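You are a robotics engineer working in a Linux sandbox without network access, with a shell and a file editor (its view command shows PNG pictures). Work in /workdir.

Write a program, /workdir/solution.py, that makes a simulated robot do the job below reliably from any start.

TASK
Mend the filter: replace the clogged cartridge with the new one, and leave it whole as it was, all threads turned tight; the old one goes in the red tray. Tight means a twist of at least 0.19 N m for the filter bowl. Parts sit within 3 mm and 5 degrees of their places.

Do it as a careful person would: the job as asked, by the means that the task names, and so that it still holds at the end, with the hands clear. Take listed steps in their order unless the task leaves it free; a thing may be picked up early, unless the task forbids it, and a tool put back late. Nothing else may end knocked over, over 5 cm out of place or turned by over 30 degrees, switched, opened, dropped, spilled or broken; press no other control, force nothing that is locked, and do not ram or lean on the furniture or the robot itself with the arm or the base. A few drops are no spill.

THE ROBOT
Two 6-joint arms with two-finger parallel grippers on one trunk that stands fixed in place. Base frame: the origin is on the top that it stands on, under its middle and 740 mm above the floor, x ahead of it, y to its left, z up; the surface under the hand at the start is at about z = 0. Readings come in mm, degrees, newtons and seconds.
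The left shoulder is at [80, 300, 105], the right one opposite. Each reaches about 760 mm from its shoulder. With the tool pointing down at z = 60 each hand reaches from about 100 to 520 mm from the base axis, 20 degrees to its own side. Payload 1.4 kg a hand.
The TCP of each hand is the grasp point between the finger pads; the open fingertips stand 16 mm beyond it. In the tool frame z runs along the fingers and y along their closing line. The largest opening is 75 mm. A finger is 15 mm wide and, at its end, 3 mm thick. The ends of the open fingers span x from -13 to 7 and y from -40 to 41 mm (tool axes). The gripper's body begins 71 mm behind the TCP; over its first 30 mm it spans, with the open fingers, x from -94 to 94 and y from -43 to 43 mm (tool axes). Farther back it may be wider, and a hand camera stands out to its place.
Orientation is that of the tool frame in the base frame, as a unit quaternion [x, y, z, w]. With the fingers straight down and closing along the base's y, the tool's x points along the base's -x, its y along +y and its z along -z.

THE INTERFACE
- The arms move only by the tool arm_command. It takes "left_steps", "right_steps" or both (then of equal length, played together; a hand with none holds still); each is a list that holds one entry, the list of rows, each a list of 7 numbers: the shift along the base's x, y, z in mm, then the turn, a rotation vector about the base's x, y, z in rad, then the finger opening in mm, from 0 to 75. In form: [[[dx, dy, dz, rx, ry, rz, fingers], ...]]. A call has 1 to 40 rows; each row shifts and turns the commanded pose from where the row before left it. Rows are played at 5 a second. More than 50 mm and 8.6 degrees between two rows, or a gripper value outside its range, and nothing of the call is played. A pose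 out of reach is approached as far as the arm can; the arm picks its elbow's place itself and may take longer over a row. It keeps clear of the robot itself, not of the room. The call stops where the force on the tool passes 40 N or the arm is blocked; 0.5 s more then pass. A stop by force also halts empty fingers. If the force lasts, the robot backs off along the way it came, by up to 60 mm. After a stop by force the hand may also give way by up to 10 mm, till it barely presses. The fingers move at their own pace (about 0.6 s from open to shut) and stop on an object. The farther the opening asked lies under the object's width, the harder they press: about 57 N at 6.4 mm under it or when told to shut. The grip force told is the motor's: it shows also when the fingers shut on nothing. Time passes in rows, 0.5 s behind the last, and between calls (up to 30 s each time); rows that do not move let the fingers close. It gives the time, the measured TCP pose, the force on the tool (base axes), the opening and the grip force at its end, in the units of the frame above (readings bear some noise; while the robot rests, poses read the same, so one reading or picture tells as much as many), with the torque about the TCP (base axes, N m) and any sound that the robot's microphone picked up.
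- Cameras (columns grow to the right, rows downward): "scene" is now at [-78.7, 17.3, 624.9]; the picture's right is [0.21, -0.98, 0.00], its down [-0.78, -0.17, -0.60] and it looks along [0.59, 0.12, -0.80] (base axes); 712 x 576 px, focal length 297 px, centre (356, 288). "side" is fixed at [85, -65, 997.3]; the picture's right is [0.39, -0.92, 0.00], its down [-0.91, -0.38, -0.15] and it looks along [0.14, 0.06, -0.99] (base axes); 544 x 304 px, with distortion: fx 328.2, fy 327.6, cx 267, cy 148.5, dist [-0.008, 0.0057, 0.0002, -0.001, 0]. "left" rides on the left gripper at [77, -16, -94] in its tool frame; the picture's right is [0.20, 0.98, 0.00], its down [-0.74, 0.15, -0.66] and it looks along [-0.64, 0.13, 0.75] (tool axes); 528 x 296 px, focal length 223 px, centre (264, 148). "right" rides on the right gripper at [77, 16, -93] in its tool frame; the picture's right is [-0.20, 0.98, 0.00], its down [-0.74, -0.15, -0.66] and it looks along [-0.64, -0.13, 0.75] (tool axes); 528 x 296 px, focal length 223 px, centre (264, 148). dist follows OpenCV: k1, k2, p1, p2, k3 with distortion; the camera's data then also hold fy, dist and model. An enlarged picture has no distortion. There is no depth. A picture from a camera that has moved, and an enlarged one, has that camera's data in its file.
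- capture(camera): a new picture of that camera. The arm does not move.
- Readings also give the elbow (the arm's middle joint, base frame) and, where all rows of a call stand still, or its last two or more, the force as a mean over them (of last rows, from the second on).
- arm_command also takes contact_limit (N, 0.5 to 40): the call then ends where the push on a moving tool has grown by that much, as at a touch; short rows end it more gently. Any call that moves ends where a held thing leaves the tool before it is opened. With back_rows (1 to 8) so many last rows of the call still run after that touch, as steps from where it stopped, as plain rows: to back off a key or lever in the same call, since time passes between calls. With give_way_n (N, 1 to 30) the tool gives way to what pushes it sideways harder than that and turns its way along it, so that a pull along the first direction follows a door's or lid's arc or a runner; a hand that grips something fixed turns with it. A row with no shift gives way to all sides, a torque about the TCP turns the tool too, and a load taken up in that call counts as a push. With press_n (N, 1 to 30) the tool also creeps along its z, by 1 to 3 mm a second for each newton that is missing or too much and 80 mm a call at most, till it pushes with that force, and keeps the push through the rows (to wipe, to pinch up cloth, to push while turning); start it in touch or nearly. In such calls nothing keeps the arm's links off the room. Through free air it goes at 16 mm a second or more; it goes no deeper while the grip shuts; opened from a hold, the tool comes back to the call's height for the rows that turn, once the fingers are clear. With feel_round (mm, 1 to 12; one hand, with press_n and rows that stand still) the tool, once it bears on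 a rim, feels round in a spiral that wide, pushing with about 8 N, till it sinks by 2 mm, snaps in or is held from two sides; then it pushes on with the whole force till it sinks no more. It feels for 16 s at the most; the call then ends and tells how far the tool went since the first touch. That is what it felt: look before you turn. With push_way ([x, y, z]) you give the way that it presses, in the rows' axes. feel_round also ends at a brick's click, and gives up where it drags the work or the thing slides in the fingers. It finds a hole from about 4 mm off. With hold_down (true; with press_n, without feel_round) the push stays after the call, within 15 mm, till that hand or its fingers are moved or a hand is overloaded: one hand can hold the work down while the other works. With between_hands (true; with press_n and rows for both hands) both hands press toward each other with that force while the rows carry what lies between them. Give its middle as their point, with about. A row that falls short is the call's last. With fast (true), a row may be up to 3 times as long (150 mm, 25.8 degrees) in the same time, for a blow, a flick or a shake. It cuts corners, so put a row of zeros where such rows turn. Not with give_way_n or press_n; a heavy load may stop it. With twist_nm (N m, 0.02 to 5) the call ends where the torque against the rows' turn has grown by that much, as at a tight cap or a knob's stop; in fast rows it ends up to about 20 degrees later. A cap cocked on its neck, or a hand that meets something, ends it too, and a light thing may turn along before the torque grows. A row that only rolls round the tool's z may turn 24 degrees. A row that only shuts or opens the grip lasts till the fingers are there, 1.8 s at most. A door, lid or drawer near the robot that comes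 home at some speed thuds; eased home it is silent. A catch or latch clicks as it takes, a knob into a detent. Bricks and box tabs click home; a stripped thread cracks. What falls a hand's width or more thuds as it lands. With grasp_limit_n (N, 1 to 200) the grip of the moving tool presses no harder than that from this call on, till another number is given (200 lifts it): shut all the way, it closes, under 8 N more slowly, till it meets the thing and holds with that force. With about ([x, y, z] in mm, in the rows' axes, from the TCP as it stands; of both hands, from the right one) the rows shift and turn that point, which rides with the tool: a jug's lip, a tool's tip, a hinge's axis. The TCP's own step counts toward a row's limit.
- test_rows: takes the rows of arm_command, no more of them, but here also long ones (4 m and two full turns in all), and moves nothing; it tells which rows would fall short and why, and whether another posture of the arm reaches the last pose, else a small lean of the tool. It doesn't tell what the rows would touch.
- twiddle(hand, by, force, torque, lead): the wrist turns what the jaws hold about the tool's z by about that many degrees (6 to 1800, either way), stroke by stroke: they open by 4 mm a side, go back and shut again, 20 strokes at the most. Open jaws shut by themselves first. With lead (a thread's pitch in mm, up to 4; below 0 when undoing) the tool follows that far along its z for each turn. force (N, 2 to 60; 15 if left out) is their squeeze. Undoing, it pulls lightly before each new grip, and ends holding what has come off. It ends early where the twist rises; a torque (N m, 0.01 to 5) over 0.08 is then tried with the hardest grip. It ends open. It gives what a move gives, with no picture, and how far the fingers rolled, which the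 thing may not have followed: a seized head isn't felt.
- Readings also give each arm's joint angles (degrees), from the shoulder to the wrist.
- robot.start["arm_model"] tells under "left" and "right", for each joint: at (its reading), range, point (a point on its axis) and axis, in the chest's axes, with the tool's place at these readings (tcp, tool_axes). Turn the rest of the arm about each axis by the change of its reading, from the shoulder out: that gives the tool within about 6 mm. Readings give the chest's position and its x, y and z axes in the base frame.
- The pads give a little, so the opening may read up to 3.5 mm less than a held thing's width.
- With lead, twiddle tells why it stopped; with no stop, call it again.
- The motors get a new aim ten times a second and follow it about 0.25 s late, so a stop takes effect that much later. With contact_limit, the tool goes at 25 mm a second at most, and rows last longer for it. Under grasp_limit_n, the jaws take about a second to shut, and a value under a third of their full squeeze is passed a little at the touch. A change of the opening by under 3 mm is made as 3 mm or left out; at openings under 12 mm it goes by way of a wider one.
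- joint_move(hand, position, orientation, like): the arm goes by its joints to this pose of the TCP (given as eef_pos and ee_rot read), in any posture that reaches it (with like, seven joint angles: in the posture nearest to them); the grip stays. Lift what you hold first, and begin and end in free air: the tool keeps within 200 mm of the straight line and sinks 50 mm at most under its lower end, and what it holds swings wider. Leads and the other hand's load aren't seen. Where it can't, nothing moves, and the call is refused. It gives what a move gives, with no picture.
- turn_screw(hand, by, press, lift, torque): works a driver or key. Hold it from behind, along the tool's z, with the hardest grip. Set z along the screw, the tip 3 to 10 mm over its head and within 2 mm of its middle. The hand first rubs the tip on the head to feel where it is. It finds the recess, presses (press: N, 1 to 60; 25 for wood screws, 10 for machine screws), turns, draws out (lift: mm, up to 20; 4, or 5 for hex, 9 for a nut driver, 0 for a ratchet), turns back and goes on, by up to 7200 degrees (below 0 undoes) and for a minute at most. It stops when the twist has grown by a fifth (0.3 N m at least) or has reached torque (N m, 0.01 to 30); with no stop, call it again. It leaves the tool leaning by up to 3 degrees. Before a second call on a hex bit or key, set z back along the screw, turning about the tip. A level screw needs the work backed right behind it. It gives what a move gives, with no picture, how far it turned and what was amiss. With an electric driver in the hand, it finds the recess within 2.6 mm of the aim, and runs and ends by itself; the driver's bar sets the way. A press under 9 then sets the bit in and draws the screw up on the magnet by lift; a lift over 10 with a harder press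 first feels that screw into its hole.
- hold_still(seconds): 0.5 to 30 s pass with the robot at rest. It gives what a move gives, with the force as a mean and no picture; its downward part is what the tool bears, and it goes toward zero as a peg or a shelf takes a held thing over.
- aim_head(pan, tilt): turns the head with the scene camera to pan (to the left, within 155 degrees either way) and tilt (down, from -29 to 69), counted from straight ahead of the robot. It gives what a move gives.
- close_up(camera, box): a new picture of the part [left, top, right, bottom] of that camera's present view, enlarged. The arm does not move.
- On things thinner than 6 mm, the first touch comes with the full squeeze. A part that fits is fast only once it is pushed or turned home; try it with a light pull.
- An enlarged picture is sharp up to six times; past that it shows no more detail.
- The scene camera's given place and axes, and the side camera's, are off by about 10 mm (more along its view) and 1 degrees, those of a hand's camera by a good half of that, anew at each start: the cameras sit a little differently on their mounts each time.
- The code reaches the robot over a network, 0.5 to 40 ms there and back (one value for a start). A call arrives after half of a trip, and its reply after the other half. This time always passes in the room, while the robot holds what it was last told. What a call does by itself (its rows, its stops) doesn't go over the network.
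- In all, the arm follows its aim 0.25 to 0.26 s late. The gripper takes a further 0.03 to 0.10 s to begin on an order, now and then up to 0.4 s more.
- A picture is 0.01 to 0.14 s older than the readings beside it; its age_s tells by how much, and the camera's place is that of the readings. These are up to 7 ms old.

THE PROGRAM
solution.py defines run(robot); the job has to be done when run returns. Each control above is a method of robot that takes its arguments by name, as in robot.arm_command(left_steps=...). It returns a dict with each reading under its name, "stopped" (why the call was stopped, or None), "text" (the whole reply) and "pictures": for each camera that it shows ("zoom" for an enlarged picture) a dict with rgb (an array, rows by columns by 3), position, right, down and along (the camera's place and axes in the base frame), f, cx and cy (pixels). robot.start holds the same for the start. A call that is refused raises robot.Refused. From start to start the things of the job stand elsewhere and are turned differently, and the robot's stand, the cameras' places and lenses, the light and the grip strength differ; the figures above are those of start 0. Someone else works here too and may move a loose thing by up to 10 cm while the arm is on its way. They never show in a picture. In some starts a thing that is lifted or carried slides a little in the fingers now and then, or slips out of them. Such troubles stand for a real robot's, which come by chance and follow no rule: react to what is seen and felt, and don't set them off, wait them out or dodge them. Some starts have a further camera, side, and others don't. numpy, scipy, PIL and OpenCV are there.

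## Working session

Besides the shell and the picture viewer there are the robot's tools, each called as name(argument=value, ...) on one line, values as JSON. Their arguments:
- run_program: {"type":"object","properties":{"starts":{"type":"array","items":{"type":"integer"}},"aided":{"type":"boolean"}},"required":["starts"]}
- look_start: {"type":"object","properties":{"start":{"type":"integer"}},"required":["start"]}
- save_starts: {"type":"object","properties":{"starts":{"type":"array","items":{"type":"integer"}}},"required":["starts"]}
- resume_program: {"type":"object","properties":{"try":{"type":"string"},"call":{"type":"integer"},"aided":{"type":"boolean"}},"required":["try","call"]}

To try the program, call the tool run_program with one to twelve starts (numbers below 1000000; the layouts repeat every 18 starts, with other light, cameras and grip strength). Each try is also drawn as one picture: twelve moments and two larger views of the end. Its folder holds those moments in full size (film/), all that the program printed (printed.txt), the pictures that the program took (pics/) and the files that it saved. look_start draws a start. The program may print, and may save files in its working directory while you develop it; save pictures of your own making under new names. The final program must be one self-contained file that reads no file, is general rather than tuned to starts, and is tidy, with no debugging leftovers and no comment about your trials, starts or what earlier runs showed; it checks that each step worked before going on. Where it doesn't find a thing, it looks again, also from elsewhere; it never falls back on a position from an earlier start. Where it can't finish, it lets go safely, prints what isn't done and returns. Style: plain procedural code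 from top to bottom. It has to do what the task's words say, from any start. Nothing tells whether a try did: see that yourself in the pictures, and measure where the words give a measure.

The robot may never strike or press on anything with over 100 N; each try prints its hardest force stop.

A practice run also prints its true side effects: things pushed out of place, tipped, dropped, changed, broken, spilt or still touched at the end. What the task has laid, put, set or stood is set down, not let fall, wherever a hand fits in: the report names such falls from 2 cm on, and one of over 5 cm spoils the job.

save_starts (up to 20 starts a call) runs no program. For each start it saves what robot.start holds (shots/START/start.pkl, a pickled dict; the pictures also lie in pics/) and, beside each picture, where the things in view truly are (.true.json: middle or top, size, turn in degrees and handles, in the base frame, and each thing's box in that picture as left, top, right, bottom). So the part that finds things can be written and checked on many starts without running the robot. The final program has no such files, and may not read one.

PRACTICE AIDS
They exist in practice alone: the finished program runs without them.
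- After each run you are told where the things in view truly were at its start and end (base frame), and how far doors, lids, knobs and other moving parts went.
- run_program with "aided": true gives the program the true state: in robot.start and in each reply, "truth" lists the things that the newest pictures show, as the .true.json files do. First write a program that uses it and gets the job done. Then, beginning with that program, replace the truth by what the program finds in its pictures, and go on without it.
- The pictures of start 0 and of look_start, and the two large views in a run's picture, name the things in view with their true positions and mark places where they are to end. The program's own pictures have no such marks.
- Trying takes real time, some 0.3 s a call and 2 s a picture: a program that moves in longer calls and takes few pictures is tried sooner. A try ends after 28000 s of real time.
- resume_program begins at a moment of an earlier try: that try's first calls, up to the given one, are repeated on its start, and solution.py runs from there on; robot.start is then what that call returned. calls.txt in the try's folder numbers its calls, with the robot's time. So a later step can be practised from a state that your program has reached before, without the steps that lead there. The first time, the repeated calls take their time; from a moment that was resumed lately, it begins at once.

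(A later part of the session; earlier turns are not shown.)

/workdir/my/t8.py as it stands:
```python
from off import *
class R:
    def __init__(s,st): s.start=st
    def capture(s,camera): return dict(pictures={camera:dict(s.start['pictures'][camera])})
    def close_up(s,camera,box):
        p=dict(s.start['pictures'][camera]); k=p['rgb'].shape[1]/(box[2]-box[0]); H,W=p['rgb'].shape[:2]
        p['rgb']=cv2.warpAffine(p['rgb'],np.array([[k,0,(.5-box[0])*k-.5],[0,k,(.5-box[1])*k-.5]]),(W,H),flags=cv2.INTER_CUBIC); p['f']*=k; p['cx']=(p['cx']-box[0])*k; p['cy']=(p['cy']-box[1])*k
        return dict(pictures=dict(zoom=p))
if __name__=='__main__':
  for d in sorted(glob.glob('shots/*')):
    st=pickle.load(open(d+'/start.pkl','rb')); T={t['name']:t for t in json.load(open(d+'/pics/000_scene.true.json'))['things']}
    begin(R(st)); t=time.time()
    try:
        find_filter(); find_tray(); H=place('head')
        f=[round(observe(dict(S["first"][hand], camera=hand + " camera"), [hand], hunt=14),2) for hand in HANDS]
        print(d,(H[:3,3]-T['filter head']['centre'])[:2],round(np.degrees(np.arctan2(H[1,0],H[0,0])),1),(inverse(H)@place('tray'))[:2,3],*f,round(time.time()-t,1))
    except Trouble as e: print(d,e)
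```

```bash
cd /workdir; cat src/6_job.py
```

```text
# ---------------------------------------------------------------- picking up and setting down

DEPTH = {"bowl": 21, "cap": 5, "old": 19, "new": 19}  # how far from its end a part is gripped
SQUEEZE = {"bowl": 30, "cap": 50, "old": 30, "new": 25}
SWINGS = (0, 20, -20, 40, -40, 60, -60, 80, -80)


def span(part):
    return min(75, 2 * SIZE[part][0] + 26)


def base_of(part):
    """The cap and the old cartridge move as one until they are pulled apart."""
    return S[part]["holder"] if S[part]["holder"] in PARTS else part


def upright(part):
    return place(part)[2, 2] > 0.7


def pinch_pose(point, heading, lean):
    axes = tool_axes(heading, lean)
    return frame(point - PINCH * axes[:, 2], axes)


def grip_pose(part, heading, lean):
    """A standing part is taken by its upper end, a lying one by its foot with the camera over its top."""
    pose = place(part)
    if abs(pose[2, 2]) < 0.7:
        heading = np.degrees(np.arctan2(-pose[1, 2], -pose[0, 2]))
    return pinch_pose(carry(pose, UP * (SIZE[part][1] - DEPTH[part] if upright(part) else DEPTH[part])), heading, lean)


def hover_height(part):
    return DEPTH[part] + 24


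def plan_grip(part, rise, hands, goal=None):
    """The hand, heading and lean at which to take a part: upright as may be, rather with the first hand,
    and so that it can be brought to the goal, which is a spot and a height over it."""
    without = PARTS if "head" in holders(part) else riders(base_of(part))
    leans = range(10 if abs(place(part)[2, 2]) > 0.7 else 1, 38, 3)
    for lean, hand in sorted(itertools.product(leans, hands), key=lambda pair: pair[0] + 10 * hands.index(pair[1])):
        for swing in SWINGS:
            heading = bearing(hand, place(part)[:3, 3]) + swing
            pose = grip_pose(part, heading, lean)
            if possible(hand, pose, max(rise, hover_height(part)) + 5, without, span(part)):
                if goal is None or plan_release(hand, part, inverse(pose) @ place(part), *goal, 15) is not None:
                    return hand, heading, lean
                break
    raise Trouble("the %s is out of reach" % NAMES[part])


def pick(part, rise, hands, goal=None):
    base = base_of(part)
    hand, heading, lean = plan_grip(part, rise, hands, goal)
    rest(other(hand))
    set_fingers(hand, span(part))
    travel(hand, above(grip_pose(part, heading, lean), hover_height(part)))
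    look(hand)
    if not (look_on_head(hand, base) if S[base]["holder"] == "head" else look_at(hand, base)):
        raise Trouble("the %s is not where it was" % NAMES[base])
    pose = grip_pose(part, heading, lean)
    reach(hand, above(pose, hover_height(part) - 8), 3)
    reach(hand, above(pose, 4), 2)
    reach(hand, pose)
    set_fingers(hand, 0, SQUEEZE[part])
    if abs(width(hand) - 2 * SIZE[part][0] + 1) > 4:
        raise Trouble("the fingers missed the %s" % NAMES[part])
    take_in_hand(hand, base)
    glide(hand, above(pose, rise))
    return hand


def take_in_hand(hand, part):
    """The closing fingers have centred the part between them."""
    grip = inverse(place(hand)) @ place(part)
    grip[1, 3] = 0
    assume(part, frame(axes=aligning(grip[:3, 2], grip[:3, 2] * (1, 0, 1))) @ grip, hand, [2, 1, 2, 1.5, 2, 1.5])


def resting(part, axes, spot):
    """The pose, standing or lying, nearest to these axes at which a part rests on this spot."""
    axis = axes[:, 2]
    axes = aligning(axis, axis * ((0, 0, 1) if abs(axis[2]) > 0.7 else (1, 1, 0))) @ axes
    low = (carry(inverse(place(part)), rims(riders(part))) @ axes[2]).min()
    return frame(spot - (*axes[:2, 2] * SIZE[part][1] / 2, low), axes)


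def release_pose(part, grip, spot, heading):
    return resting(part, tool_axes(heading) @ grip[:3, :3], spot) @ inverse(grip)


def plan_release(hand, part, grip, spot, rise, spare=0):
    """A heading at which the hand can set the part down on this spot, or None."""
    without = PARTS if spot[2] > 50 else riders(part)
    for swing in SWINGS:
        heading = bearing(hand, spot) + swing
        if possible(hand, release_pose(part, grip, spot, heading), max(rise, hover_height(part)) + spare, without, span(part)):
            return heading
    return None


def grip_of(part):
    return inverse(place(S[part]["holder"])) @ place(part)


def hover_over(part, spot, rise):
    hand = S[part]["holder"]
    heading = plan_release(hand, part, grip_of(part), spot, rise)
    if heading is None:
        raise Trouble("the place for the %s is out of reach" % NAMES[part])
    rest(other(hand))
    travel(hand, above(release_pose(part, grip_of(part), spot, heading), rise))
    return heading


def let_go(part, holder, pose):
    hand = S[part]["holder"]
    set_fingers(hand, max(map(span, riders(part))))
    assume(part, inverse(place(holder)) @ pose, holder, [1.5, 1.5, 0.5, 0.5, 0.5, 2])
    glide(hand, above(true_pose(hand, S[hand]["goal"]), hover_height(part)))
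    look(hand)


def set_down(part, holder, spot):
    """Set a held part down on a spot of the board or the tray."""
    hand = S[part]["holder"]
    heading = hover_over(part, carry(place(holder), spot), 30)
    look(hand)
    if holder == "tray":
        if not fit(take_picture(hand), "tray", [[grip_of("tray")]], "board", [6, 6, 0.01, 0.05, 0.05, 4], enough=0.3):
            raise Trouble("the tray is not where it was")
    look_in_hand(hand, part)
    pose = release_pose(part, grip_of(part), carry(place(holder), spot), heading)
    reach(hand, above(pose, 9), 3)
    reach(hand, above(pose, 1), 2)
    press(hand, -3 * UP)
    press(hand, -1 * UP)
    middle = carry(place(part), SIZE[part][1] / 2 * UP)
    let_go(part, "board", resting(part, place(part)[:3, :3], np.r_[middle[:2], ground(middle)]))
    if not look_at(hand, part):
        raise Trouble("the %s did not stay where it was set" % NAMES[part])


def park(part):
    """Set a held part down on a free spot of the board, not hidden behind another."""
    hand, things = S[part]["holder"], posts()
    local = box(range(-100, 91, 15), range(-270, 271, 15), (BOARD_TOP,))
    spots = carry(place("board"), local)
    free = np.array([room(spot[None], things) for spot in spots]) - SIZE[part][0]
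    in_sight = np.array([room(np.linspace(spot, place("scene")[:3, 3], 30), things) for spot in spots]) > SIZE[part][0]
    away = np.abs(np.linalg.norm(spots[:, :2] - S[hand]["points"][0, :2], axis=1) - 280)
    for index in np.argsort(0.05 * away - np.minimum(free, 45) - 20 * in_sight)[:80]:
        if free[index] > 8 and plan_release(hand, part, grip_of(part), spots[index], 30, 15) is not None:
            return set_down(part, "board", local[index])
    raise Trouble("there is no free spot for the %s" % NAMES[part])


# ---------------------------------------------------------------- both hands on one part

def ease(hand, pose):
    """How well the arm can take this pose and back away from it, clear of the things on the bench."""
    joints = joints_for(hand, pose)
    if margin(hand, joints) < 0:
        return -99
    clear = room(carry(pose, skin(hand, 75, load=False)), posts()) - 15
    return min(20, clear, margin(hand, np.array([joints, joints_for(hand, pose @ frame(-70 * UP), joints)])))


def plan_meeting(hand, end):
    """Where the hand is to hold out a free end, and the other hand's pose on that end."""
    side, helper, plans = np.sign(S[hand]["points"][0, 1]), other(hand), []
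    mine, turns = inverse(end) @ place(hand), range(0, 360, 30)
    its = [pinch_pose(np.zeros(3), angle, 10) for angle in turns]
    near = carry(mine, skin(hand, width(hand), load=False))
    gaps = [np.linalg.norm(near[:, None] - carry(pose, skin(helper, 60, load=False)), axis=2).min() for pose in its]
    for ahead, toward, slope in itertools.product((230, 270, 310), (90, 115, 140), (90, 60)):
        offer = frame((ahead, -30 * side, 215), turn(UP, -toward * side) @ turn((0, 1, 0), slope))
        takes = [ease(helper, offer @ pose) for pose in its]
        for k, angle in enumerate(turns):
            pose = offer @ frame(axes=turn(UP, angle)) @ mine
            merits = np.minimum(ease(hand, pose), np.minimum(np.roll(takes, -k), gaps))
            plans.append((merits.max() + 0.01 * slope, pose, its[merits.argmax()]))
    merit, pose, grip = max(plans, key=lambda plan: plan[0])
    if merit < 2:
        raise Trouble("the hands cannot meet")
    return pose, grip


def meet(hand, part):
    """Hold out the part's far end and let the other hand grip it."""
    base, helper = base_of(part), other(hand)
    look_in_hand(hand, base)
    top_free = part == "cap" and base == "old" or (inverse(place(part)) @ place(hand))[2, 3] < SIZE[part][1] / 2
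    end = (np.eye(4) if top_free else flipped(part)) @ frame((SIZE[part][1] - DEPTH[part]) * UP)
    mine, its = plan_meeting(hand, place(part) @ end)
    rest(helper)
    travel(hand, mine)
    reach(hand, mine, 2)
    look_in_hand(hand, base)
    set_fingers(helper, 75)
    travel(helper, place(part) @ end @ its @ frame(-70 * UP))
    seen = 0
    for back, hunt in ((70, 40), (36, 16)):
        reach(helper, place(part) @ end @ its @ frame(-back * UP), 2.5)
        seen += observe(take_picture(helper, around(base, hunt)), riders(base), hunt, 0.4) >= 0.4
    if not seen:
        raise Trouble("the other hand does not see the %s" % NAMES[part])
    reach(helper, place(part) @ end @ its @ frame(-6 * UP), 2)
    reach(helper, place(part) @ end @ its)
    set_fingers(helper, 0, 50)
    if abs(width(helper) - 2 * SIZE[part][0] + 1) > 4:
        raise Trouble("the other hand missed the %s" % NAMES[part])


def back_off(hand, distance):
    glide(hand, true_pose(hand, S[hand]["goal"]) @ frame(-distance * UP))


def pull_apart(hand, part):
    """The hand holds the cap or the old cartridge; the other hand takes this part off it."""
    helper, kept = other(hand), "cap" if part == "old" else "old"
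    meet(hand, part)
    set_fingers(hand, 0, 50)
    axis = place("old")[:3, 2] * (1 if part == "cap" else -1)
    poses = {name: inverse(place(who)) @ place(name) for name, who in ((kept, hand), (part, helper))}
    gap = (place(helper) - place(hand))[:3, 3] @ axis
    for force in range(4, 35, 3):
        must(drive({who: [S[who]["goal"] + S[who]["lead"] + yielding(who, way * force * axis)]
                    for who, way in ((helper, 1), (hand, -1))}, 0.2))
        if (place(helper) - place(hand))[:3, 3] @ axis > gap + 16:
            break
    else:
        raise Trouble("the cap does not come off")
    for name, who in ((kept, hand), (part, helper)):
        assume(name, poses[name], who, [2, 1, 2, 2, 2, 2])
    for who in HANDS:
        back_off(who, 45)


def stand_up(part):
    """Pass a lying or overturned part to the other hand, which stands it on the board."""
    if part in ("old", "new") and place(part)[:2, 2] @ place(part)[:2, 3] > 0:
        assume(part, grip_of(part) @ flipped(part), S[part]["holder"], [3, 3, 1, 2, 2, 4])
    hand = pick(part, 50, HANDS)
    meet(hand, part)
    set_fingers(hand, 75)
    take_in_hand(other(hand), part)
    back_off(hand, 55)
    park(part)


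# ---------------------------------------------------------------- the bowl's thread

STROKE = 70  # the hand turns from this far on one side to as far on the other
SINK = 1.2  # how far the bowl goes along its thread in a stroke
TIGHT = 0.4  # N m as read at the wrist, friction included


def turning_pose(hand, height, swing):
    centre = place("head")[:3, 3]
    return frame(centre + height * UP, tool_axes(bearing(hand, centre) + swing))


def swing_to(hand, height, swing, pace, **options):
    """Turn the upright hand about the filter's axis."""
    now = true_pose(hand, S[hand]["goal"])
    start = np.array([now[2, 3], turn_between(now, turning_pose(hand, height, 0))[2]])
    path = [S[hand]["goal"]]
    for between in np.linspace(start, (height, swing), int(abs(swing - start[1]) / 10) + 2)[1:]:
        path.append(joints_for(hand, turning_pose(hand, *between), path[-1]))
    S[hand]["goal"] = path[-1]
    return drive({hand: np.array(path[1:]) + S[hand]["lead"]}, pace, **options)


def over_bowl(hand, height):
    """The most upright pose that the hand can take at this height over the filter."""
    centre = place("head")[:3, 3]
    poses = [pinch_pose(centre + height * UP, bearing(hand, centre), lean) for lean in range(45)]
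    return next((pose for pose in poses if margin(hand, joints_for(hand, pose)) > 2), poses[-1])


def straddle():
    """Bring the better placed hand's open fingers down round the bowl. Gives the hand and its height."""
    _, hand, height = max((min(6, *(margin(hand, joints_for(hand, turning_pose(hand, height + 10, swing)))
                                    for swing in (-STROKE, 0, STROKE))) + 0.1 * height, hand, height)
                          for hand in HANDS for height in (84, 90, 96))
    rest(other(hand))
    set_fingers(hand, 75)
    travel(hand, over_bowl(hand, 175))
    if not (look(hand) and look_on_head(hand, "bowl")):
        raise Trouble("the bowl was not seen on the filter")
    reach(hand, over_bowl(hand, 158), 2)
    reach(hand, over_bowl(hand, 125), 2)
    reach(hand, turning_pose(hand, height + 5, 0), 2)
    look(hand)
    return hand, height


def grip_bowl(hand, height, swing):
    must(swing_to(hand, height, swing, 1.25))
    reach(hand, turning_pose(hand, height, swing), 1.8)
    set_fingers(hand, 0, 35)
    if abs(width(hand) - 55) > 4:
        raise Trouble("the fingers missed the bowl")


def leave_bowl(hand, height):
    set_fingers(hand, 75)
    must(swing_to(hand, height + 5, 0, 1.25))
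    glide(hand, over_bowl(hand, 125))
    glide(hand, over_bowl(hand, 175))
    look(hand)


def unscrew():
    hand, height = straddle()
    for stroke in range(16):
        grip_bowl(hand, height, -STROKE)
        must(swing_to(hand, height + SINK, STROKE, 1.0 if stroke else 0.5))
        if stroke >= 8 or grip_of("bowl")[2, 3] > THREAD_START - 2:
            low, pose = place(hand)[2, 3], true_pose(hand, S[hand]["goal"])
            glide(hand, above(pose, 8))
            free = place(hand)[2, 3] > low + 5
            glide(hand, pose)
            if free:
                S["thread"] = "free"
                assume("bowl", frame(THREAD_START * UP), "head", [0.5, 0.5, 1, 0.5, 0.5, 2])
                return leave_bowl(hand, height)
        set_fingers(hand, 75)
    raise Trouble("the bowl does not come loose")


def twist(hand):
    return S["reply"][hand + "_wrist_torque"][2]


def tighten_on(hand, height):
    """Finish a stroke in small steps. Gives whether the bowl became tight."""
    swing = turn_between(place(hand), turning_pose(hand, height, 0))[2]
    while swing > -STROKE - 2:
        swing -= 3 if twist(hand) > 0.15 else 8
        must(swing_to(hand, height, swing, 0.5))
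        if twist(hand) > TIGHT:
            take_reply(S["robot"].hold_still(seconds=0.5))
            if twist(hand) > TIGHT - 0.05:
                return True
    return False


def screw_down():
    """Gives whether the bowl went down its thread and became tight."""
    hand, height = straddle()
    S["thread"] = "started"
    for stroke in range(16):
        level = height + max(SINK, 5 - SINK * stroke)
        grip_bowl(hand, level, STROKE)
        if swing_to(hand, level - SINK, -STROKE, 0.8, twist_nm=0.17) and tighten_on(hand, level - SINK):
            leave_bowl(hand, height)
            if not (look_on_head(hand, "bowl") and seated("bowl")):
                rest(hand)
                if not (look_on_head("scene", "bowl") and seated("bowl")):
                    return False
            S["thread"] = "tight"
            return True
        set_fingers(hand, 75)
    leave_bowl(hand, height)
    return False


# ---------------------------------------------------------------- fitting the parts

CLEAR = {"new": 20, "cap": 11, "bowl": 72}  # how far over its place a part is still free
PUSHES = {"new": (3, 7, 12), "cap": (3, 7, 12, 17, 22, 27), "bowl": (3, 5)}


def seated(part, height=None):
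    if S[part]["holder"] != "head":
        return False
    pose, slack = grip_of(part), 4.5 if part == "bowl" else 2.8
    return np.linalg.norm(pose[:3, 3] - (height or SEAT[part]) * UP) < slack and pose[2, 2] > np.cos(np.radians(1.6 * slack))


def lower_in(hand, part, pose):
    """Lower a held part to its place and press it home. Gives whether it got there."""
    for height in np.arange(CLEAR[part], 0, -16)[1:]:
        glide(hand, above(pose, height), 0.3)
        if place(hand)[2, 3] > pose[2, 3] + height + 6:
            return False
    glide(hand, pose, 0.2)
    for force in PUSHES[part]:
        press(hand, -force * UP)
    press(hand, -2 * UP)
    return place(hand)[2, 3] < pose[2, 3] + 4


def fit_part(part, height):
    if not upright(part):
        stand_up(part)
    rise = CLEAR[part] + 8
    hand = pick(part, rise if S[part]["holder"] == "head" else 30, by_distance("tray")[::-1], (carry(place("head"), height * UP), rise))
    look_in_hand(hand, part)
    heading = hover_over(part, carry(place("head"), height * UP), rise)
    for miss in ((0, 0), (0, 0), (2, 0), (-2, 0), (0, 2), (0, -2)):
        look(hand)
        look_in_hand(hand, part)
        pose = release_pose(part, grip_of(part), carry(place("head"), (*miss, height)), heading)
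        reach(hand, above(pose, CLEAR[part]), 1)
        if lower_in(hand, part, pose):
            let_go(part, "head", frame(carry(place("head"), height * UP), aligning(place(part)[:3, 2], UP) @ place(part)[:3, :3]))
            if look_on_head(hand, part) and seated(part, height):
                return
            raise Trouble("the %s does not sit in its place" % NAMES[part])
        glide(hand, above(pose, rise))
    raise Trouble("the %s does not go in" % NAMES[part])


def by_distance(name):
    return sorted(HANDS, key=lambda hand: np.linalg.norm(S[hand]["points"][0] - place(name)[:3, 3]))


# ---------------------------------------------------------------- the job

def cap_on_old():
    assume("cap", frame((SEAT["cap"] - SEAT["old"]) * UP), "old", [0.2, 0.2, 0.2, 0.3, 0.3, 0.01])


def survey():
    """Find the filter, the arms' errors, the tray and the new cartridge."""
    forget()
    for pan in (0, 25, -25):
        if find_filter():
            break
        S["robot"].aim_head(pan=pan, tilt=55)
        S["views"]["scene"] = take_picture("scene")
        forget()
    else:
        raise Trouble("the filter was not found")
    for part in ("bowl", "old"):
        assume(part, frame(SEAT[part] * UP), "head", [0.3, 0.3, 0.3, 0.3, 0.3, 2])
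    cap_on_old()
    for hand in HANDS:
        rest(hand)
    for hand in HANDS:
        calibrate(hand)
    search("tray")
    search("new")


def lose(part):
    assume(part, frame((-900, 0, 0)), "board", np.ones(6))


def withdraw(hand):
    """Take the hand straight away from where it worked, as far as its joints allow."""
    S[hand].update(goal=S[hand]["joints"], lead=np.zeros(6))
    pose = place(hand)
    way = UP if pose[2, 2] < -0.75 else -pose[:3, 2]
    for distance in range(int(np.clip(220 - pose[2, 3], 0, 80)) if way is UP else 60, 5, -10):
        if margin(hand, joints_for(hand, frame(distance * way) @ pose, S[hand]["joints"])) > 1:
            return glide(hand, frame(distance * way) @ pose)


def empty_hands():
    for hand in sorted(HANDS, key=lambda hand: len(held_by(hand))):
        if not (held_by(hand) and holding(hand)):
            for part in held_by(hand):
                lose(base_of(part))
            if S[hand]["opening"] == 0:
                set_fingers(hand, 75)
        withdraw(hand)
    for part in PARTS:
        if part in S and S[part]["holder"] in HANDS:
            park(part)


def take_stock():
    """Put down what is held, get out of the way and see where everything is."""
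    empty_hands()
    search("tray")
    covered = S["thread"] != "free"
    for part in PARTS:
        holder = S[part]["holder"]
        if holder in PARTS or holder == "head" and covered:
            continue
        if not (look_on_head("scene", part) if holder == "head" else look_at("scene", part)):
            lose(part)
            search(part)
        covered = covered or S[part]["holder"] == "head"


def remove_bowl():
    if S["thread"] != "free":
        unscrew()
    if S["bowl"]["holder"] == "head":
        hand = pick("bowl", CLEAR["bowl"] + 8, by_distance("tray")[::-1])
        look_in_hand(hand, "bowl")
        park("bowl")


def remove_cap():
    """The old cartridge may come out with the cap; then both hands pull them apart."""
    first, second = ("cap", "old") if upright("old") else ("old", "cap")
    in_filter = S["old"]["holder"] == "head"
    hand = pick(first, 45, by_distance("tray")[::-1 if first == "cap" else 1])
    assume("cap", inverse(place(hand)) @ place("cap"), hand, [2, 1, 2, 1.5, 2, 1.5])
    if not (in_filter and look_on_head(hand, "old", 0.6)):
        cap_on_old()
        pull_apart(hand, second)
    park("cap")


def discarded():
    return S["old"]["holder"] == "board" and in_tray(carry(place("old"), SIZE["old"][1] / 2 * UP))


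def discard_old():
    if S["old"]["holder"] not in HANDS:
        pick("old", 45, by_distance("tray"), (carry(place("tray"), TRAY_FLOOR * UP), 45))
    set_down("old", "tray", TRAY_FLOOR * UP)


def mend():
    """Do what is still to be done."""
    if not (seated("new") and seated("cap")):
        remove_bowl()
    if S["cap"]["holder"] == "old":
        remove_cap()
    if not discarded():
        discard_old()
    for part in ("new", "cap"):
        if not seated(part):
            fit_part(part, SEAT[part])
    if S["thread"] == "free" and not seated("bowl", THREAD_START):
        fit_part("bowl", THREAD_START)
    if S["thread"] != "tight" and not screw_down():
        remove_bowl()
        raise Trouble("the bowl did not take its thread")


def not_done():
    if "new" not in S:
        return ["the whole job"]
    checks = {"the old cartridge in the tray": discarded(), "the new cartridge in its place": seated("new"),
              "the cap on it": seated("cap"), "the bowl screwed tight": S["thread"] == "tight"}
    return [words for words, done in checks.items() if not done]


def give_up():
    """Set down what is held; failing that, lower it till it touches. Then open and back away."""
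    try:
        empty_hands()
    except (Trouble, S["robot"].Refused):
        for hand in filter(holding, HANDS):
            rows = [[0, 0, -8, 0, 0, 0, 0]] * 30
            take_reply(S["robot"].arm_command(**{hand + "_steps": [rows]}, contact_limit=8))
            set_fingers(hand, 75)
            S["robot"].arm_command(**{hand + "_steps": [[[0, 0, 15, 0, 0, 0, 75]] * 4]})
    print("Not done: " + ", ".join(not_done() or ["the last check"]))


def run(robot):
    begin(robot)
    for _ in range(ATTEMPTS):
        try:
            if "new" in S:
                take_stock()
            else:
                survey()
            if not not_done():
                print("The filter is mended.")
                return
            mend()
        except (Trouble, robot.Refused) as trouble:
            print(trouble)
    give_up()
```

```bash
cd /workdir; cat my/devtail.py my/build.py my/v.py my/off.py; cat my/e21.py; ls runs | tail -20
```

```text
import pickle, time, traceback, os
np.set_printoptions(precision=1, suppress=True, linewidth=200)
DEV = dict(out=None, calls=0, pics=[], truth={}, depth=0, states={})
TRUE = {'bowl':'filter bowl','cap':'centring cap','old':'clogged cartridge','new':'new cartridge','head':'filter head','tray':'red tray'}
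def say(*a):
    print(f"[{DEV['calls']} {S['reply']['t'] if S else 0}]", ' '*DEV['depth'], *a, file=DEV['out'], flush=True)
def snapshot():
    import copy
    d={k:copy.deepcopy(v) for k,v in S.items() if k not in('robot','views','reply')}
    d['reply']={k:v for k,v in S['reply'].items() if k not in('pictures','truth','arm_model')}
    d['views']={k:{a:(b if a!='rgb' else np.zeros(b.shape[:2]+(0,),np.uint8)) for a,b in v.items() if a!='cues'} for k,v in S['views'].items()}
    return d
class Spy:
    def __init__(s, r): s.r=r; s.start=r.start; s.Refused=r.Refused
    def __getattr__(s, n):
        def f(**k):
            r=getattr(s.r,n)(**k); DEV['calls']+=1
            if n in('capture','close_up'): DEV['truth']={t['name']:t for t in r.get('truth') or []}
            if r.get('stopped'): say('STOPPED',r['stopped'])
            extra=[l for l in r['text'].split('\n') if not l.startswith(('left_','right_','chest','head','t:')) and 'allow a turn' not in l or 'reach' in l] if n not in('capture','close_up') else []
            if extra: say('TEXT',extra)
            return r
        return f
def true_rel(part):
    t,h=DEV['truth'].get(TRUE[part]),DEV['truth'].get('filter head') or DEV.get('head')
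    if h: DEV['head']=h
    if not t or not h: return None
    return np.array(t['centre'])-np.array(h['centre'])*(1,1,0),t['tilt'],t['yaw']
def est_rel(part):
    T=place(part); H=place('head'); yaw=np.degrees(np.arctan2(H[1,0],H[0,0]))
    return turn(UP,-yaw)@(carry(T,(0,0,SIZE[part][1]/2))-H[:3,3]),np.degrees(np.arccos(np.clip(T[2,2],-1,1)))
def compare(part):
    t=true_rel(part); e=est_rel(part)
    return f'{part}: est {e[0]} tilt {e[1]:.1f}'+(f' ERR {e[0]-t[0]} true tilt {t[1]}' if t else '')
def show(hand,tag=''):
    r=S['reply']; a=S[hand]; G=true_pose(hand,a['goal']); N=place(hand)
    say(tag,hand,'at',N[:3,3],'off',N[:3,3]-G[:3,3],turn_between(N,G),'F',r[hand+'_contact_force'],'T',r[hand+'_wrist_torque'],'w',r[hand+'_grip_width'],r[hand+'_gripper_force'],'q',a['joints'].round(0))
_observe,_take=observe,take_picture
def take_picture(camera,points=None):
    p=_take(camera,points); p['n']=DEV['calls']
    DEV['pics'].append(dict(n=DEV['calls'],pic={k:v for k,v in p.items() if k!='rgb'},state=snapshot(),truth=DEV['truth'],stack=[f.name for f in traceback.extract_stack() if f.name!='g'][-5:-1]))
    return p
def observe(picture,names,*a,**k):
    cam=picture['camera']; h=cam.split()[0]; ref=h if h in HANDS else cam
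    b=inverse(place('head'))@place(ref) if 'head' in S else None; t=time.time()
    r=_observe(picture,names,*a,**k)
    d='' if b is None else ((inverse(place('head'))@place(ref))[:3,3]-b[:3,3],turn_between(inverse(place('head'))@place(ref),b))
    say('observe',picture.get('n'),h,names,f'share {r:.2f}',*d,*[compare(p) for p in names if p in PARTS])
    return r
def traced(name):
    f=globals()[name]
    def g(*a,**k):
        say('>',name,*[x for x in a if isinstance(x,(str,int,float))]); 
        if DEV['depth']<2: DEV['states'][DEV['calls'],name]=snapshot()
        DEV['depth']+=1
        try: return f(*a,**k)
        except Trouble as e:
            say('TROUBLE',e); raise
        finally: DEV['depth']-=1
    globals()[name]=g
def shown(name):
    f=globals()[name]
    def g(hand,*a,**k):
        n=DEV['calls']; r=f(hand,*a,**k); show(hand,f"{name}({DEV['calls']-n})"); return r
    globals()[name]=g
for _n in ('find_filter','find_tray','calibrate','pick','park','set_down','unscrew','split','insert','screw_down','rest','fetch','locate','stand_up','remove_bowl','remove_cap','discard_old','fit_part','take_stock','give_up','final_check','search','meet','pull_apart','survey'):
    if _n in globals(): traced(_n)
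for _n in ('reach','press','set_fingers'): shown(_n)
_run=run
def run(robot):
    DEV['out']=open('log.txt','w'); t=time.time()
    try:
        if 'RESUME' in globals():
            import base64,zlib
            S.clear(); S.update(pickle.loads(zlib.decompress(base64.b64decode(RESUME)))); S['robot']=Spy(robot); DEV['calls']=RESUME_CALL
            resumed()
        else: _run(Spy(robot))
    except Exception:
        say(traceback.format_exc()); print(traceback.format_exc()[-300:])
    say('real',time.time()-t,'cpu',time.process_time())
    pickle.dump(dict(pics=DEV['pics'],states=DEV['states']),open('dev.pkl','wb'))
import sys,glob,pickle,zlib,base64
s=''.join(open(f).read() for f in sorted(glob.glob('/workdir/src/[0-9]*.py')))
a=sys.argv[1:]
if a and a[0]=='final': open('/workdir/solution.py','w').write(s); sys.exit()
open('/workdir/my/lib.py','w').write(s)
if a and a[0]!='-': s+=open(a[0]).read()
if len(a)>1:
    st=pickle.load(open(a[1]+'/dev.pkl','rb'))['states']; k=[k for k in st if k[0]==int(a[2])][0]
    s+=f"\nRESUME={base64.b64encode(zlib.compress(pickle.dumps(st[k])))!r}\nRESUME_CALL={k[0]}\n"
open('/workdir/solution.py','w').write(s+open('/workdir/my/devtail.py').read())
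from off import *
d=sorted(glob.glob(f'/workdir/runs/{sys.argv[1]}*'))[0]; E={e['n']:e for e in pics(d)}; ims=[]
for a in sys.argv[3:]:
    n,*names=a.split(':'); p=load(E[int(n)]); names=[k for k in names if k]
    im=draw(p,names,600/p['rgb'].shape[1]) if names else cv2.resize(p['rgb'][:,:,::-1],None,fx=600/p['rgb'].shape[1],fy=600/p['rgb'].shape[1],interpolation=cv2.INTER_AREA)
    if im.shape[0]>400: im=im[(im.shape[0]-400)//2:][:400].copy()
    cv2.putText(im,n,(5,20),0,.6,(0,0,255),2); ims.append(im)
mont(ims,'/workdir/my/m.png',int(sys.argv[2]))
import sys,pickle,glob,json,time,os
sys.path.insert(0,'/workdir/my')
exec(open('/workdir/my/lib.py').read())
from mont import mont
np.set_printoptions(precision=1,suppress=True,linewidth=200)
def draw(pic,names,scale=1.5,gap=2,im=None):
    if im is None: im=cv2.resize(np.ascontiguousarray(pic['rgb'][:,:,::-1]),None,fx=scale,fy=scale,interpolation=cv2.INTER_CUBIC)
    line=outline(pic,names,gap)
    if line:
        off,tr=edge_offsets(pic,line,2)
        for p,o,t in zip(line['pixel'],off,tr):
            cv2.circle(im,tuple(int(v) for v in ((p+.5)*scale-.5)*8),8,(0,255,0) if t>.3 and abs(o)<1.3 else (255,0,255),-1,cv2.LINE_AA,3)
    return im
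def pics(d):
    out=pickle.load(open(d+'/dev.pkl','rb'))['pics']; files=sorted(glob.glob(d+'/pics/*.png'))
    files=[f for f in files if not os.path.basename(f).startswith('000_')]
    files.sort(key=lambda f:int(os.path.basename(f).split('_')[0]))
    for e,f in zip(out,files[-len(out):]): e['file']=f; e['dir']=d
    return out
def load(e):
    import copy
    S.clear(); S.update(copy.deepcopy(e['state'])); return dict(e['pic'],rgb=cv2.imread(e['file'])[:,:,::-1].copy())
def est_rel(part):
    T=place(part); H=place('head'); yaw=np.degrees(np.arctan2(H[1,0],H[0,0]))
    return turn(UP,-yaw)@(carry(T,(0,0,SIZE[part][1]/2))-H[:3,3]),np.degrees(np.arccos(np.clip(T[2,2],-1,1)))


def resumed():
    try: park('cap')
    except Trouble: pass
    say(S['reply']['text'])
    hand='right'; q0=S[hand]['joints']
    def test(tag,pose):
        r=S['robot'].test_rows(right_steps=[[row_between(read_pose(hand),pose,0)]]); say(tag,[l for l in r['text'].split('\n') if not l.startswith(('left_','right_','chest','head','t:'))])
    for dq in ([0,0,0,0,0,0],[0,0,2,0,0,0],[0,0,5,0,0,0],[0,-8,5,0,0,0],[0,-16,5,0,0,0],[0,-16,10,0,0,0],[0,-16,-5,25,0,0]):
        test(str((q0+dq).round()),forward(hand,q0+dq)[0])
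017_start1
018_start15
018_start3
018_start5
018_start7
019_start0
019_start1
019_start10
019_start11
019_start13
019_start2
019_start4
019_start5
019_start6
019_start7
019_start8
019_start9
020_start2
021_start2
022_start11
```

```bash
cd /workdir; cat my/dry.py; cat my/t33.py; wc -l runs/019_start7/log.txt; cut -c1-220 runs/019_start7/log.txt | tail -80
```

```text
from t8 import *
import sys,traceback
g=fit.__globals__
class Dry(R):
    class Refused(Exception): pass
    def __init__(s,st):
        s.start=st; s.r={k:v for k,v in st.items()}; s.t=0; s.calls=0; s.low=99; s.pose={}; s.turned=0
    def reply(s): return dict(s.r,stopped=s.stop,text='',t=s.t)
    def hold_still(s,seconds): s.stop=None; return s.reply()
    def arm_command(s,**k):
        s.calls+=1; s.stop=None
        for h in HANDS:
            rows=k.get(h+'_steps')
            if not rows: continue
            P=s.pose.get(h,read_pose(h)); q=S[h]['joints']; rows=rows[0]; assert len(rows)<=40
            for r in rows:
                assert np.linalg.norm(r[:3])<=50 and np.linalg.norm(r[3:6])<=.15,r
                P=frame(P[:3,3]+r[:3],turn_by(np.degrees(r[3:6]))@P[:3,:3]); q=solve(h,P,q)
            s.t+=len(rows)*.2+.5; s.pose[h]=P; s.r[h+'_eef_pos']=P[:3,3]; s.r[h+'_ee_rot']=Rotation.from_matrix(P[:3,:3]).as_quat(); s.r[h+'_joint angles']=list(np.insert(q,2,0))
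            w=rows[-1][6]
            if w==0 and s.r[h+'_grip_width']>0 and s.r.get(h+'open',1):
                c=carry(true_pose(h,q),PINCH*UP); d={p:min(np.linalg.norm(carry(place(p),z*UP)-c) for z in np.linspace(3,SIZE[p][1]-3,30))-(3 if p=='bowl' else 0) for p in PARTS if p in S}
                if d['bowl']<5: d['bowl']=-9
                p=min(d,key=d.get); s.r[h+'_grip_width']=2*SIZE[p][0]-1 if d[p]<8 else 0; s.r[h+'open']=0
            elif w: s.r[h+'_grip_width']=w; s.r[h+'open']=1
            if 'twist_nm' in k:
                s.turned+=1
                if s.turned>7: s.stop='twist'; s.r[h+'_wrist_torque']=[0,0,.5]; S['bowl']['pose'][2,3]=57
        return s.reply()
real={k:g[k] for k in ('fit','observe','search','take_picture','plan_grip','set_down','plan_meeting','find_filter')}
def dry(n,verbose=False,setup=None):
    d=f'shots/{n}'; st=pickle.load(open(d+'/start.pkl','rb')); T={t['name']:t for t in json.load(open(d+'/pics/000_scene.true.json'))['things']}
    g.update(real); r=Dry(st); out=[]
    def ff():
        real['find_filter'](); find_tray('scene'); H=place('head'); tn=T['new cartridge']
        c=np.array(tn['centre'])-np.array(T['filter head']['centre'])*(1,1,0)+H[:3,3]
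        assume('new',inverse(place('board'))@frame(c,np.eye(3) if tn['tilt']<45 else turn((0,1,0),90))@frame(-35*UP),'board',[1]*6)
        g.update(fit=lambda *a,**k:not(a[1]=='old' and a[-1]==0.6),observe=lambda *a,**k:1,search=lambda n:None,take_picture=lambda *a:None,find_filter=lambda:True); return True
    def pg(*a):
        h,hd,l=real['plan_grip'](*a); out.append(f'{a[0]}:{h[0]}{hd-bearing(h,place(a[0])[:3,3]):.0f}/{l}'); return h,hd,l
    def sd(p,h,spot): out.append(f'->{p}{spot[:2].astype(int).tolist()}'); return real['set_down'](p,h,spot)
    def pm(h,e):
        m,i=real['plan_meeting'](h,e); E=m@inverse(place(h))@e; out.append(f'meet{joints_for(h,m).astype(int).tolist()}{joints_for(other(h),E@i).astype(int).tolist()}{E[:3,2].round(1)}{ease(h,m):.0f},{ease(other(h),E@i):.0f}'); return m,i
    g.update(find_filter=ff,plan_grip=pg,set_down=sd,plan_meeting=pm,print=lambda *a:out.append(str(a[0])))
    t=time.time()
    try: run(r)
    except Exception: out.append(traceback.format_exc()[-600:])
    return f'{n}: '+' '.join(out)+f' calls {r.calls} t {r.t:.0f} cpu {time.time()-t:.0f}'
if __name__=='__main__':
    from multiprocessing import Pool
    for l in Pool(4).imap(dry,[int(a) for a in sys.argv[1:]] or range(18)): print(l)
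import os; os.environ['OMP_NUM_THREADS']='1'; os.environ['OPENBLAS_NUM_THREADS']='1'
from off import *
import copy, multiprocessing as mp
cv2.setNumThreads(1)
C=[]
for run in ('018_start3','018_start5','018_start15'):
    for e in pics('/workdir/runs/'+run):
        T=e['truth']; cam=e['pic']['camera']
        if 'filter bowl' in T and e['stack'][-1] in('look_on_head','look_in_hand','look_at') and cam!='scene':
            if 'filter head' in T: h=T['filter head']
            b=T['filter bowl']; p=load(e); hand=cam.split()[0]
            if e['stack'][-1]=='look_on_head' and e['stack'][-2] in('straddle','screw_down') or np.linalg.norm(place('bowl')[:3,3]-place(hand)[:3,3])<130 and (S['bowl']['holder']==hand or e['stack'][-2] in('pick','fit_part','set_down')):
                rel=inverse(place('head'))@place('bowl')
                if not fit(p,'bowl',[spins('bowl',rel)],'head',[4,4,4,2,2,4],hunt=12,enough=0.5): continue
                C.append((e,b,h,inverse(place('head'))@place('bowl')))
def ev(v):
    R,ri,ro,hw,z0,z1,top=v
    rib = box((ri, ro), (-hw,hw), (z0,z1))
    SHAPES['bowl']=[solid(lathe((R, 0), (R, top-3), (R-3, top)), "cool", 5)]+[solid(rib @ turn(UP, a).T, "bright", 7, turn(UP, a)[:, 0]) for a in range(0, 360, 45)]
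    out=[]
    for e,b,h,rel in C:
        p=load(e); hand=p['camera'].split()[0]
        assume('bowl',rel,'head',[4,4,4,2,2,4]); sh=observe(p,['bowl'],0,0)
        est,tilt=est_rel('bowl'); err=est-(np.array(b['centre'])-np.array(h['centre'])*(1,1,0))
        H=place(hand); hd=-H[:3,0]*(1,1,0); hd/=np.linalg.norm(hd); sd=np.cross(UP,hd)
        line=outline(p,['bowl'],3); off,tr=edge_offsets(p,line,2)
        out.append([err@hd,err@sd,err[2],100*sh,10*np.mean(np.minimum(np.abs(off[tr>.5]),1.3)),S['bowl']['pose'][2,3]>100])
    out=np.array(out); return v,out.mean(0)[:5],out.std(0)[:3],out[out[:,5]>0].mean(0)[:3]
base=[26.6,25.5,28,1.05,17.7,74.9,81]
V=[base]+[[26.6,ri,ro,1.05,17.7,74.9,81] for ri,ro in((26.2,28),(26.2,28.4),(26.6,28.4),(26.6,28.8),(25.9,28.4))]+[[27,26.2,28.4,1.05,17.7,74.9,81],[27,26.2,28.4,1.05,17.7,74.9,82],[26.6,26.2,28.4,1.05,17.7,74.9,82],[26.6,26.2,28.4,.9,17.7,74.9,81],[26.6,26.2,28.4,1.05,18.5,74.9,81],[26.6,26.2,28.4,1.05,17.7,74,81]]
print(len(C))
with mp.Pool() as pool:
    for r in pool.map(ev,V): print(*r)
801 runs/019_start7/log.txt
[453 372.5]    observe 453 scene ['old'] share 0.28 [0. 0. 0.] [0. 0. 0.] old: est [-81.  199.6  28. ] tilt 90.0 ERR [-288.    62.6   -8. ] true tilt 134
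[453 372.5]    > rest right
[454 372.5]    observe 454 left ['old'] share 0.00 [0. 0. 0.] [0. 0. 0.] old: est [ 0.1  0.  91. ] tilt 0.0 ERR [-206.9 -137.    55. ] true tilt 134
[454 372.5]    observe 454 left ['old'] share 0.00 [0. 0. 0.] [0. 0. 0.] old: est [ 0.1  0.  95.5] tilt 0.0 ERR [-206.9 -137.    59.5] true tilt 134
[454 372.5]    observe 454 left ['old'] share 0.00 [0. 0. 0.] [0. 0. 0.] old: est [  0.1   0.  100. ] tilt 0.0 ERR [-206.9 -137.    64. ] true tilt 134
[456 372.5]    observe 456 left ['old'] share 0.42 [0. 0. 0.] [0. 0. 0.] old: est [159.  164.4  47. ] tilt 0.0 ERR [-48.   27.4  11. ] true tilt 134
[456 372.5]    observe 456 left ['old'] share 0.00 [0. 0. 0.] [0. 0. 0.] old: est [119.  164.5  28. ] tilt 90.0 ERR [-88.   27.5  -8. ] true tilt 134
[457 372.5]    observe 457 left ['old'] share 0.00 [0. 0. 0.] [0. 0. 0.] old: est [ 74.  169.5  47. ] tilt 0.0 ERR [-133.    32.5   11. ] true tilt 134
[457 372.5]    observe 457 left ['old'] share 0.00 [0. 0. 0.] [0. 0. 0.] old: est [ 64.  169.5  32. ] tilt 90.0 ERR [-143.    32.5   -4. ] true tilt 134
[458 372.5]    observe 458 left ['old'] share 0.29 [0. 0. 0.] [0. 0. 0.] old: est [169.  164.4  47. ] tilt 0.0 ERR [-38.   27.4  11. ] true tilt 134
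[458 372.5]    observe 458 left ['old'] share 0.47 [0. 0. 0.] [0. 0. 0.] old: est [164.  159.4  28. ] tilt 90.0 ERR [-43.   22.4  -8. ] true tilt 134
[459 372.5]    observe 459 left ['old'] share 0.00 [0. 0. 0.] [0. 0. 0.] old: est [-96.  209.6  35. ] tilt 0.0 ERR [-303.    72.6   -1. ] true tilt 134
[459 372.5]    observe 459 left ['old'] share 0.00 [0. 0. 0.] [0. 0. 0.] old: est [-131.   199.6   16. ] tilt 90.0 ERR [-338.    62.6  -20. ] true tilt 134
[459 372.5]    > rest left
[461 377.8]    observe 461 right ['head', 'board'] share 0.99 [-0.1  0.2  0.2] [ 0.1  0.  -0. ]
[462 377.8]    observe 462 right ['old'] share 0.11 [0. 0. 0.] [0. 0. 0.] old: est [ 0.1  0.  91. ] tilt 0.0 ERR [-206.9 -137.    55. ] true tilt 134
[462 377.8]    observe 462 right ['old'] share 0.15 [0. 0. 0.] [0. 0. 0.] old: est [ 0.1  0.  95.5] tilt 0.0 ERR [-206.9 -137.    59.5] true tilt 134
[462 377.8]    observe 462 right ['old'] share 0.14 [0. 0. 0.] [0. 0. 0.] old: est [  0.1   0.  100. ] tilt 0.0 ERR [-206.9 -137.    64. ] true tilt 134
[464 377.8]    observe 464 right ['old'] share 0.15 [0. 0. 0.] [0. 0. 0.] old: est [-81.  189.6  47. ] tilt 0.0 ERR [-288.    52.6   11. ] true tilt 134
[464 377.8]    observe 464 right ['old'] share 0.26 [0. 0. 0.] [0. 0. 0.] old: est [-76.  209.6  28. ] tilt 90.0 ERR [-283.    72.6   -8. ] true tilt 134
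[465 377.8]    observe 465 right ['old'] share 0.03 [0. 0. 0.] [0. 0. 0.] old: est [ 29.  214.5  51. ] tilt 0.0 ERR [-178.    77.5   15. ] true tilt 134
[465 377.8]    observe 465 right ['old'] share 0.04 [0. 0. 0.] [0. 0. 0.] old: est [ 44.  249.5  32. ] tilt 90.0 ERR [-163.   112.5   -4. ] true tilt 134
[466 377.8]    observe 466 right ['old'] share 0.14 [0. 0. 0.] [0. 0. 0.] old: est [154.  259.5  47. ] tilt 0.0 ERR [-53.  122.5  11. ] true tilt 134
[466 377.8]    observe 466 right ['old'] share 0.29 [0. 0. 0.] [0. 0. 0.] old: est [119.  234.5  28. ] tilt 90.0 ERR [-88.   97.5  -8. ] true tilt 134
[467 377.8]    observe 467 right ['old'] share 0.22 [0. 0. 0.] [0. 0. 0.] old: est [-26.  264.6  51. ] tilt 0.0 ERR [-233.   127.6   15. ] true tilt 134
[467 377.8]    observe 467 right ['old'] share 0.09 [0. 0. 0.] [0. 0. 0.] old: est [-66.  254.6  28. ] tilt 90.0 ERR [-273.   117.6   -8. ] true tilt 134
[467 377.8]    TROUBLE the old cartridge was not found
[467 377.8]   TROUBLE the old cartridge was not found
[467 377.8]  > take_stock
[467 377.8]   > search tray
[467 377.8]    > rest left
[467 377.8]    > rest right
[468 382.1]    > find_tray scene
[469 382.1]     observe 469 scene ['tray'] share 1.00 [-0.  -0.1  0. ] [0. 0. 0.]
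[470 382.1]   observe 470 scene ['bowl'] share 0.81 [-0.  0.  0.] [-0.  0. -0.] bowl: est [  75.6 -182.9   51.2] tilt 0.9 ERR [-1.4 -0.9 -1.8] true tilt 0
[471 382.1]   observe 471 scene ['cap'] share 1.00 [-0.  0.  0.] [-0. -0. -0.] cap: est [123.3 -92.3  19.4] tilt 0.7 ERR [-0.7 -0.3 -0.6] true tilt 0
[472 382.1]   observe 472 scene ['old'] share 0.00 [0. 0. 0.] [0. 0. 0.] old: est [-856.1    0.1   35.6] tilt 0.0 ERR [-1063.1  -136.9    -0.4] true tilt 134
[472 382.1]   > search old
[472 382.1]    > rest left
[472 382.1]    > rest right
[473 382.1]    observe 473 scene ['old'] share 0.15 [0. 0. 0.] [0. 0. 0.] old: est [ 0.1  0.  91. ] tilt 0.0 ERR [-206.9 -137.    55. ] true tilt 134
[473 382.1]    observe 473 scene ['old'] share 0.13 [0. 0. 0.] [0. 0. 0.] old: est [ 0.1  0.  95.5] tilt 0.0 ERR [-206.9 -137.    59.5] true tilt 134
[473 382.1]    observe 473 scene ['old'] share 0.13 [0. 0. 0.] [0. 0. 0.] old: est [  0.1   0.  100. ] tilt 0.0 ERR [-206.9 -137.    64. ] true tilt 134
[475 382.1]    observe 475 scene ['old'] share 0.11 [0. 0. 0.] [0. 0. 0.] old: est [-81.  249.6  47. ] tilt 0.0 ERR [-288.   112.6   11. ] true tilt 134
[475 382.1]    observe 475 scene ['old'] share 0.30 [0. 0. 0.] [0. 0. 0.] old: est [-61.  274.6  28. ] tilt 90.0 ERR [-268.   137.6   -8. ] true tilt 134
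[476 382.1]    observe 476 scene ['old'] share 0.08 [0. 0. 0.] [0. 0. 0.] old: est [104.  244.5  47. ] tilt 0.0 ERR [-103.   107.5   11. ] true tilt 134
[476 382.1]    observe 476 scene ['old'] share 0.09 [0. 0. 0.] [0. 0. 0.] old: est [119.  259.5  28. ] tilt 90.0 ERR [-88.  122.5  -8. ] true tilt 134
[477 382.1]    observe 477 scene ['old'] share 0.11 [0. 0. 0.] [0. 0. 0.] old: est [ -26.3 -260.4   47. ] tilt 0.0 ERR [-233.3 -397.4   11. ] true tilt 134
[477 382.1]    observe 477 scene ['old'] share 0.34 [0. 0. 0.] [0. 0. 0.] old: est [ -61.3 -275.4   28. ] tilt 90.0 ERR [-268.3 -412.4   -8. ] true tilt 134
[478 382.1]    observe 478 scene ['old'] share 0.06 [0. 0. 0.] [0. 0. 0.] old: est [-91.  209.6  35. ] tilt 0.0 ERR [-298.    72.6   -1. ] true tilt 134
[478 382.1]    observe 478 scene ['old'] share 0.28 [0. 0. 0.] [0. 0. 0.] old: est [-81.  199.6  28. ] tilt 90.0 ERR [-288.    62.6   -8. ] true tilt 134
[478 382.1]    > rest right
[479 382.1]    observe 479 left ['old'] share 0.00 [0. 0. 0.] [0. 0. 0.] old: est [ 0.1  0.  91. ] tilt 0.0 ERR [-206.9 -137.    55. ] true tilt 134
[479 382.1]    observe 479 left ['old'] share 0.00 [0. 0. 0.] [0. 0. 0.] old: est [ 0.1  0.  95.5] tilt 0.0 ERR [-206.9 -137.    59.5] true tilt 134
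[479 382.1]    observe 479 left ['old'] share 0.00 [0. 0. 0.] [0. 0. 0.] old: est [  0.1   0.  100. ] tilt 0.0 ERR [-206.9 -137.    64. ] true tilt 134
[481 382.1]    observe 481 left ['old'] share 0.40 [0. 0. 0.] [0. 0. 0.] old: est [159.  164.5  47. ] tilt 0.0 ERR [-48.   27.5  11. ] true tilt 134
[481 382.1]    observe 481 left ['old'] share 0.00 [0. 0. 0.] [0. 0. 0.] old: est [119.  164.5  28. ] tilt 90.0 ERR [-88.   27.5  -8. ] true tilt 134
[482 382.1]    observe 482 left ['old'] share 0.00 [0. 0. 0.] [0. 0. 0.] old: est [ 74.  169.5  47. ] tilt 0.0 ERR [-133.    32.5   11. ] true tilt 134
[482 382.1]    observe 482 left ['old'] share 0.00 [0. 0. 0.] [0. 0. 0.] old: est [ 64.  169.5  32. ] tilt 90.0 ERR [-143.    32.5   -4. ] true tilt 134
[483 382.1]    observe 483 left ['old'] share 0.39 [0. 0. 0.] [0. 0. 0.] old: est [169.  164.4  47. ] tilt 0.0 ERR [-38.   27.4  11. ] true tilt 134
[483 382.1]    observe 483 left ['old'] share 0.47 [0. 0. 0.] [0. 0. 0.] old: est [164.  159.4  28. ] tilt 90.0 ERR [-43.   22.4  -8. ] true tilt 134
[484 382.1]    observe 484 left ['old'] share 0.00 [0. 0. 0.] [0. 0. 0.] old: est [ 24.  269.5  47. ] tilt 0.0 ERR [-183.   132.5   11. ] true tilt 134
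[484 382.1]    observe 484 left ['old'] share 0.00 [0. 0. 0.] [0. 0. 0.] old: est [ -1.  234.6  32. ] tilt 90.0 ERR [-208.    97.6   -4. ] true tilt 134
[484 382.1]    > rest left
[486 387.4]    observe 486 right ['head', 'board'] share 0.99 [ 0.4 -0.1  0.1] [ 0.  -0.  -0.1]
[487 387.4]    observe 487 right ['old'] share 0.10 [0. 0. 0.] [0. 0. 0.] old: est [ 0.1  0.  91. ] tilt 0.0 ERR [-206.9 -137.    55. ] true tilt 134
[487 387.4]    observe 487 right ['old'] share 0.12 [0. 0. 0.] [0. 0. 0.] old: est [ 0.1  0.  95.5] tilt 0.0 ERR [-206.9 -137.    59.5] true tilt 134
[487 387.4]    observe 487 right ['old'] share 0.13 [0. 0. 0.] [0. 0. 0.] old: est [  0.1   0.  100. ] tilt 0.0 ERR [-206.9 -137.    64. ] true tilt 134
[489 387.4]    observe 489 right ['old'] share 0.15 [0. 0. 0.] [0. 0. 0.] old: est [-81.1 189.6  47. ] tilt 0.0 ERR [-288.1   52.6   11. ] true tilt 134
[489 387.4]    observe 489 right ['old'] share 0.25 [0. 0. 0.] [0. 0. 0.] old: est [-71.1 214.6  28. ] tilt 90.0 ERR [-278.1   77.6   -8. ] true tilt 134
[490 387.4]    observe 490 right ['old'] share 0.10 [0. 0. 0.] [0. 0. 0.] old: est [153.9 259.5  47. ] tilt 0.0 ERR [-53.1 122.5  11. ] true tilt 134
[490 387.4]    observe 490 right ['old'] share 0.29 [0. 0. 0.] [0. 0. 0.] old: est [118.9 234.5  28. ] tilt 90.0 ERR [-88.1  97.5  -8. ] true tilt 134
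[491 387.4]    observe 491 right ['old'] share 0.07 [0. 0. 0.] [0. 0. 0.] old: est [ 63.9 244.5  51. ] tilt 0.0 ERR [-143.1  107.5   15. ] true tilt 134
[491 387.4]    observe 491 right ['old'] share 0.10 [0. 0. 0.] [0. 0. 0.] old: est [ 73.9 259.5  28. ] tilt 90.0 ERR [-133.1  122.5   -8. ] true tilt 134
[492 387.4]    observe 492 right ['old'] share 0.25 [0. 0. 0.] [0. 0. 0.] old: est [-176.1  229.6   35. ] tilt 0.0 ERR [-383.1   92.6   -1. ] true tilt 134
[492 387.4]    observe 492 right ['old'] share 0.20 [0. 0. 0.] [0. 0. 0.] old: est [-171.1  249.6   16. ] tilt 90.0 ERR [-378.1  112.6  -20. ] true tilt 134
[492 387.4]    TROUBLE the old cartridge was not found
[492 387.4]   TROUBLE the old cartridge was not found
[492 387.4]  > give_up
[492 387.4]  real 769.5135390758514 cpu 54.02342279
```

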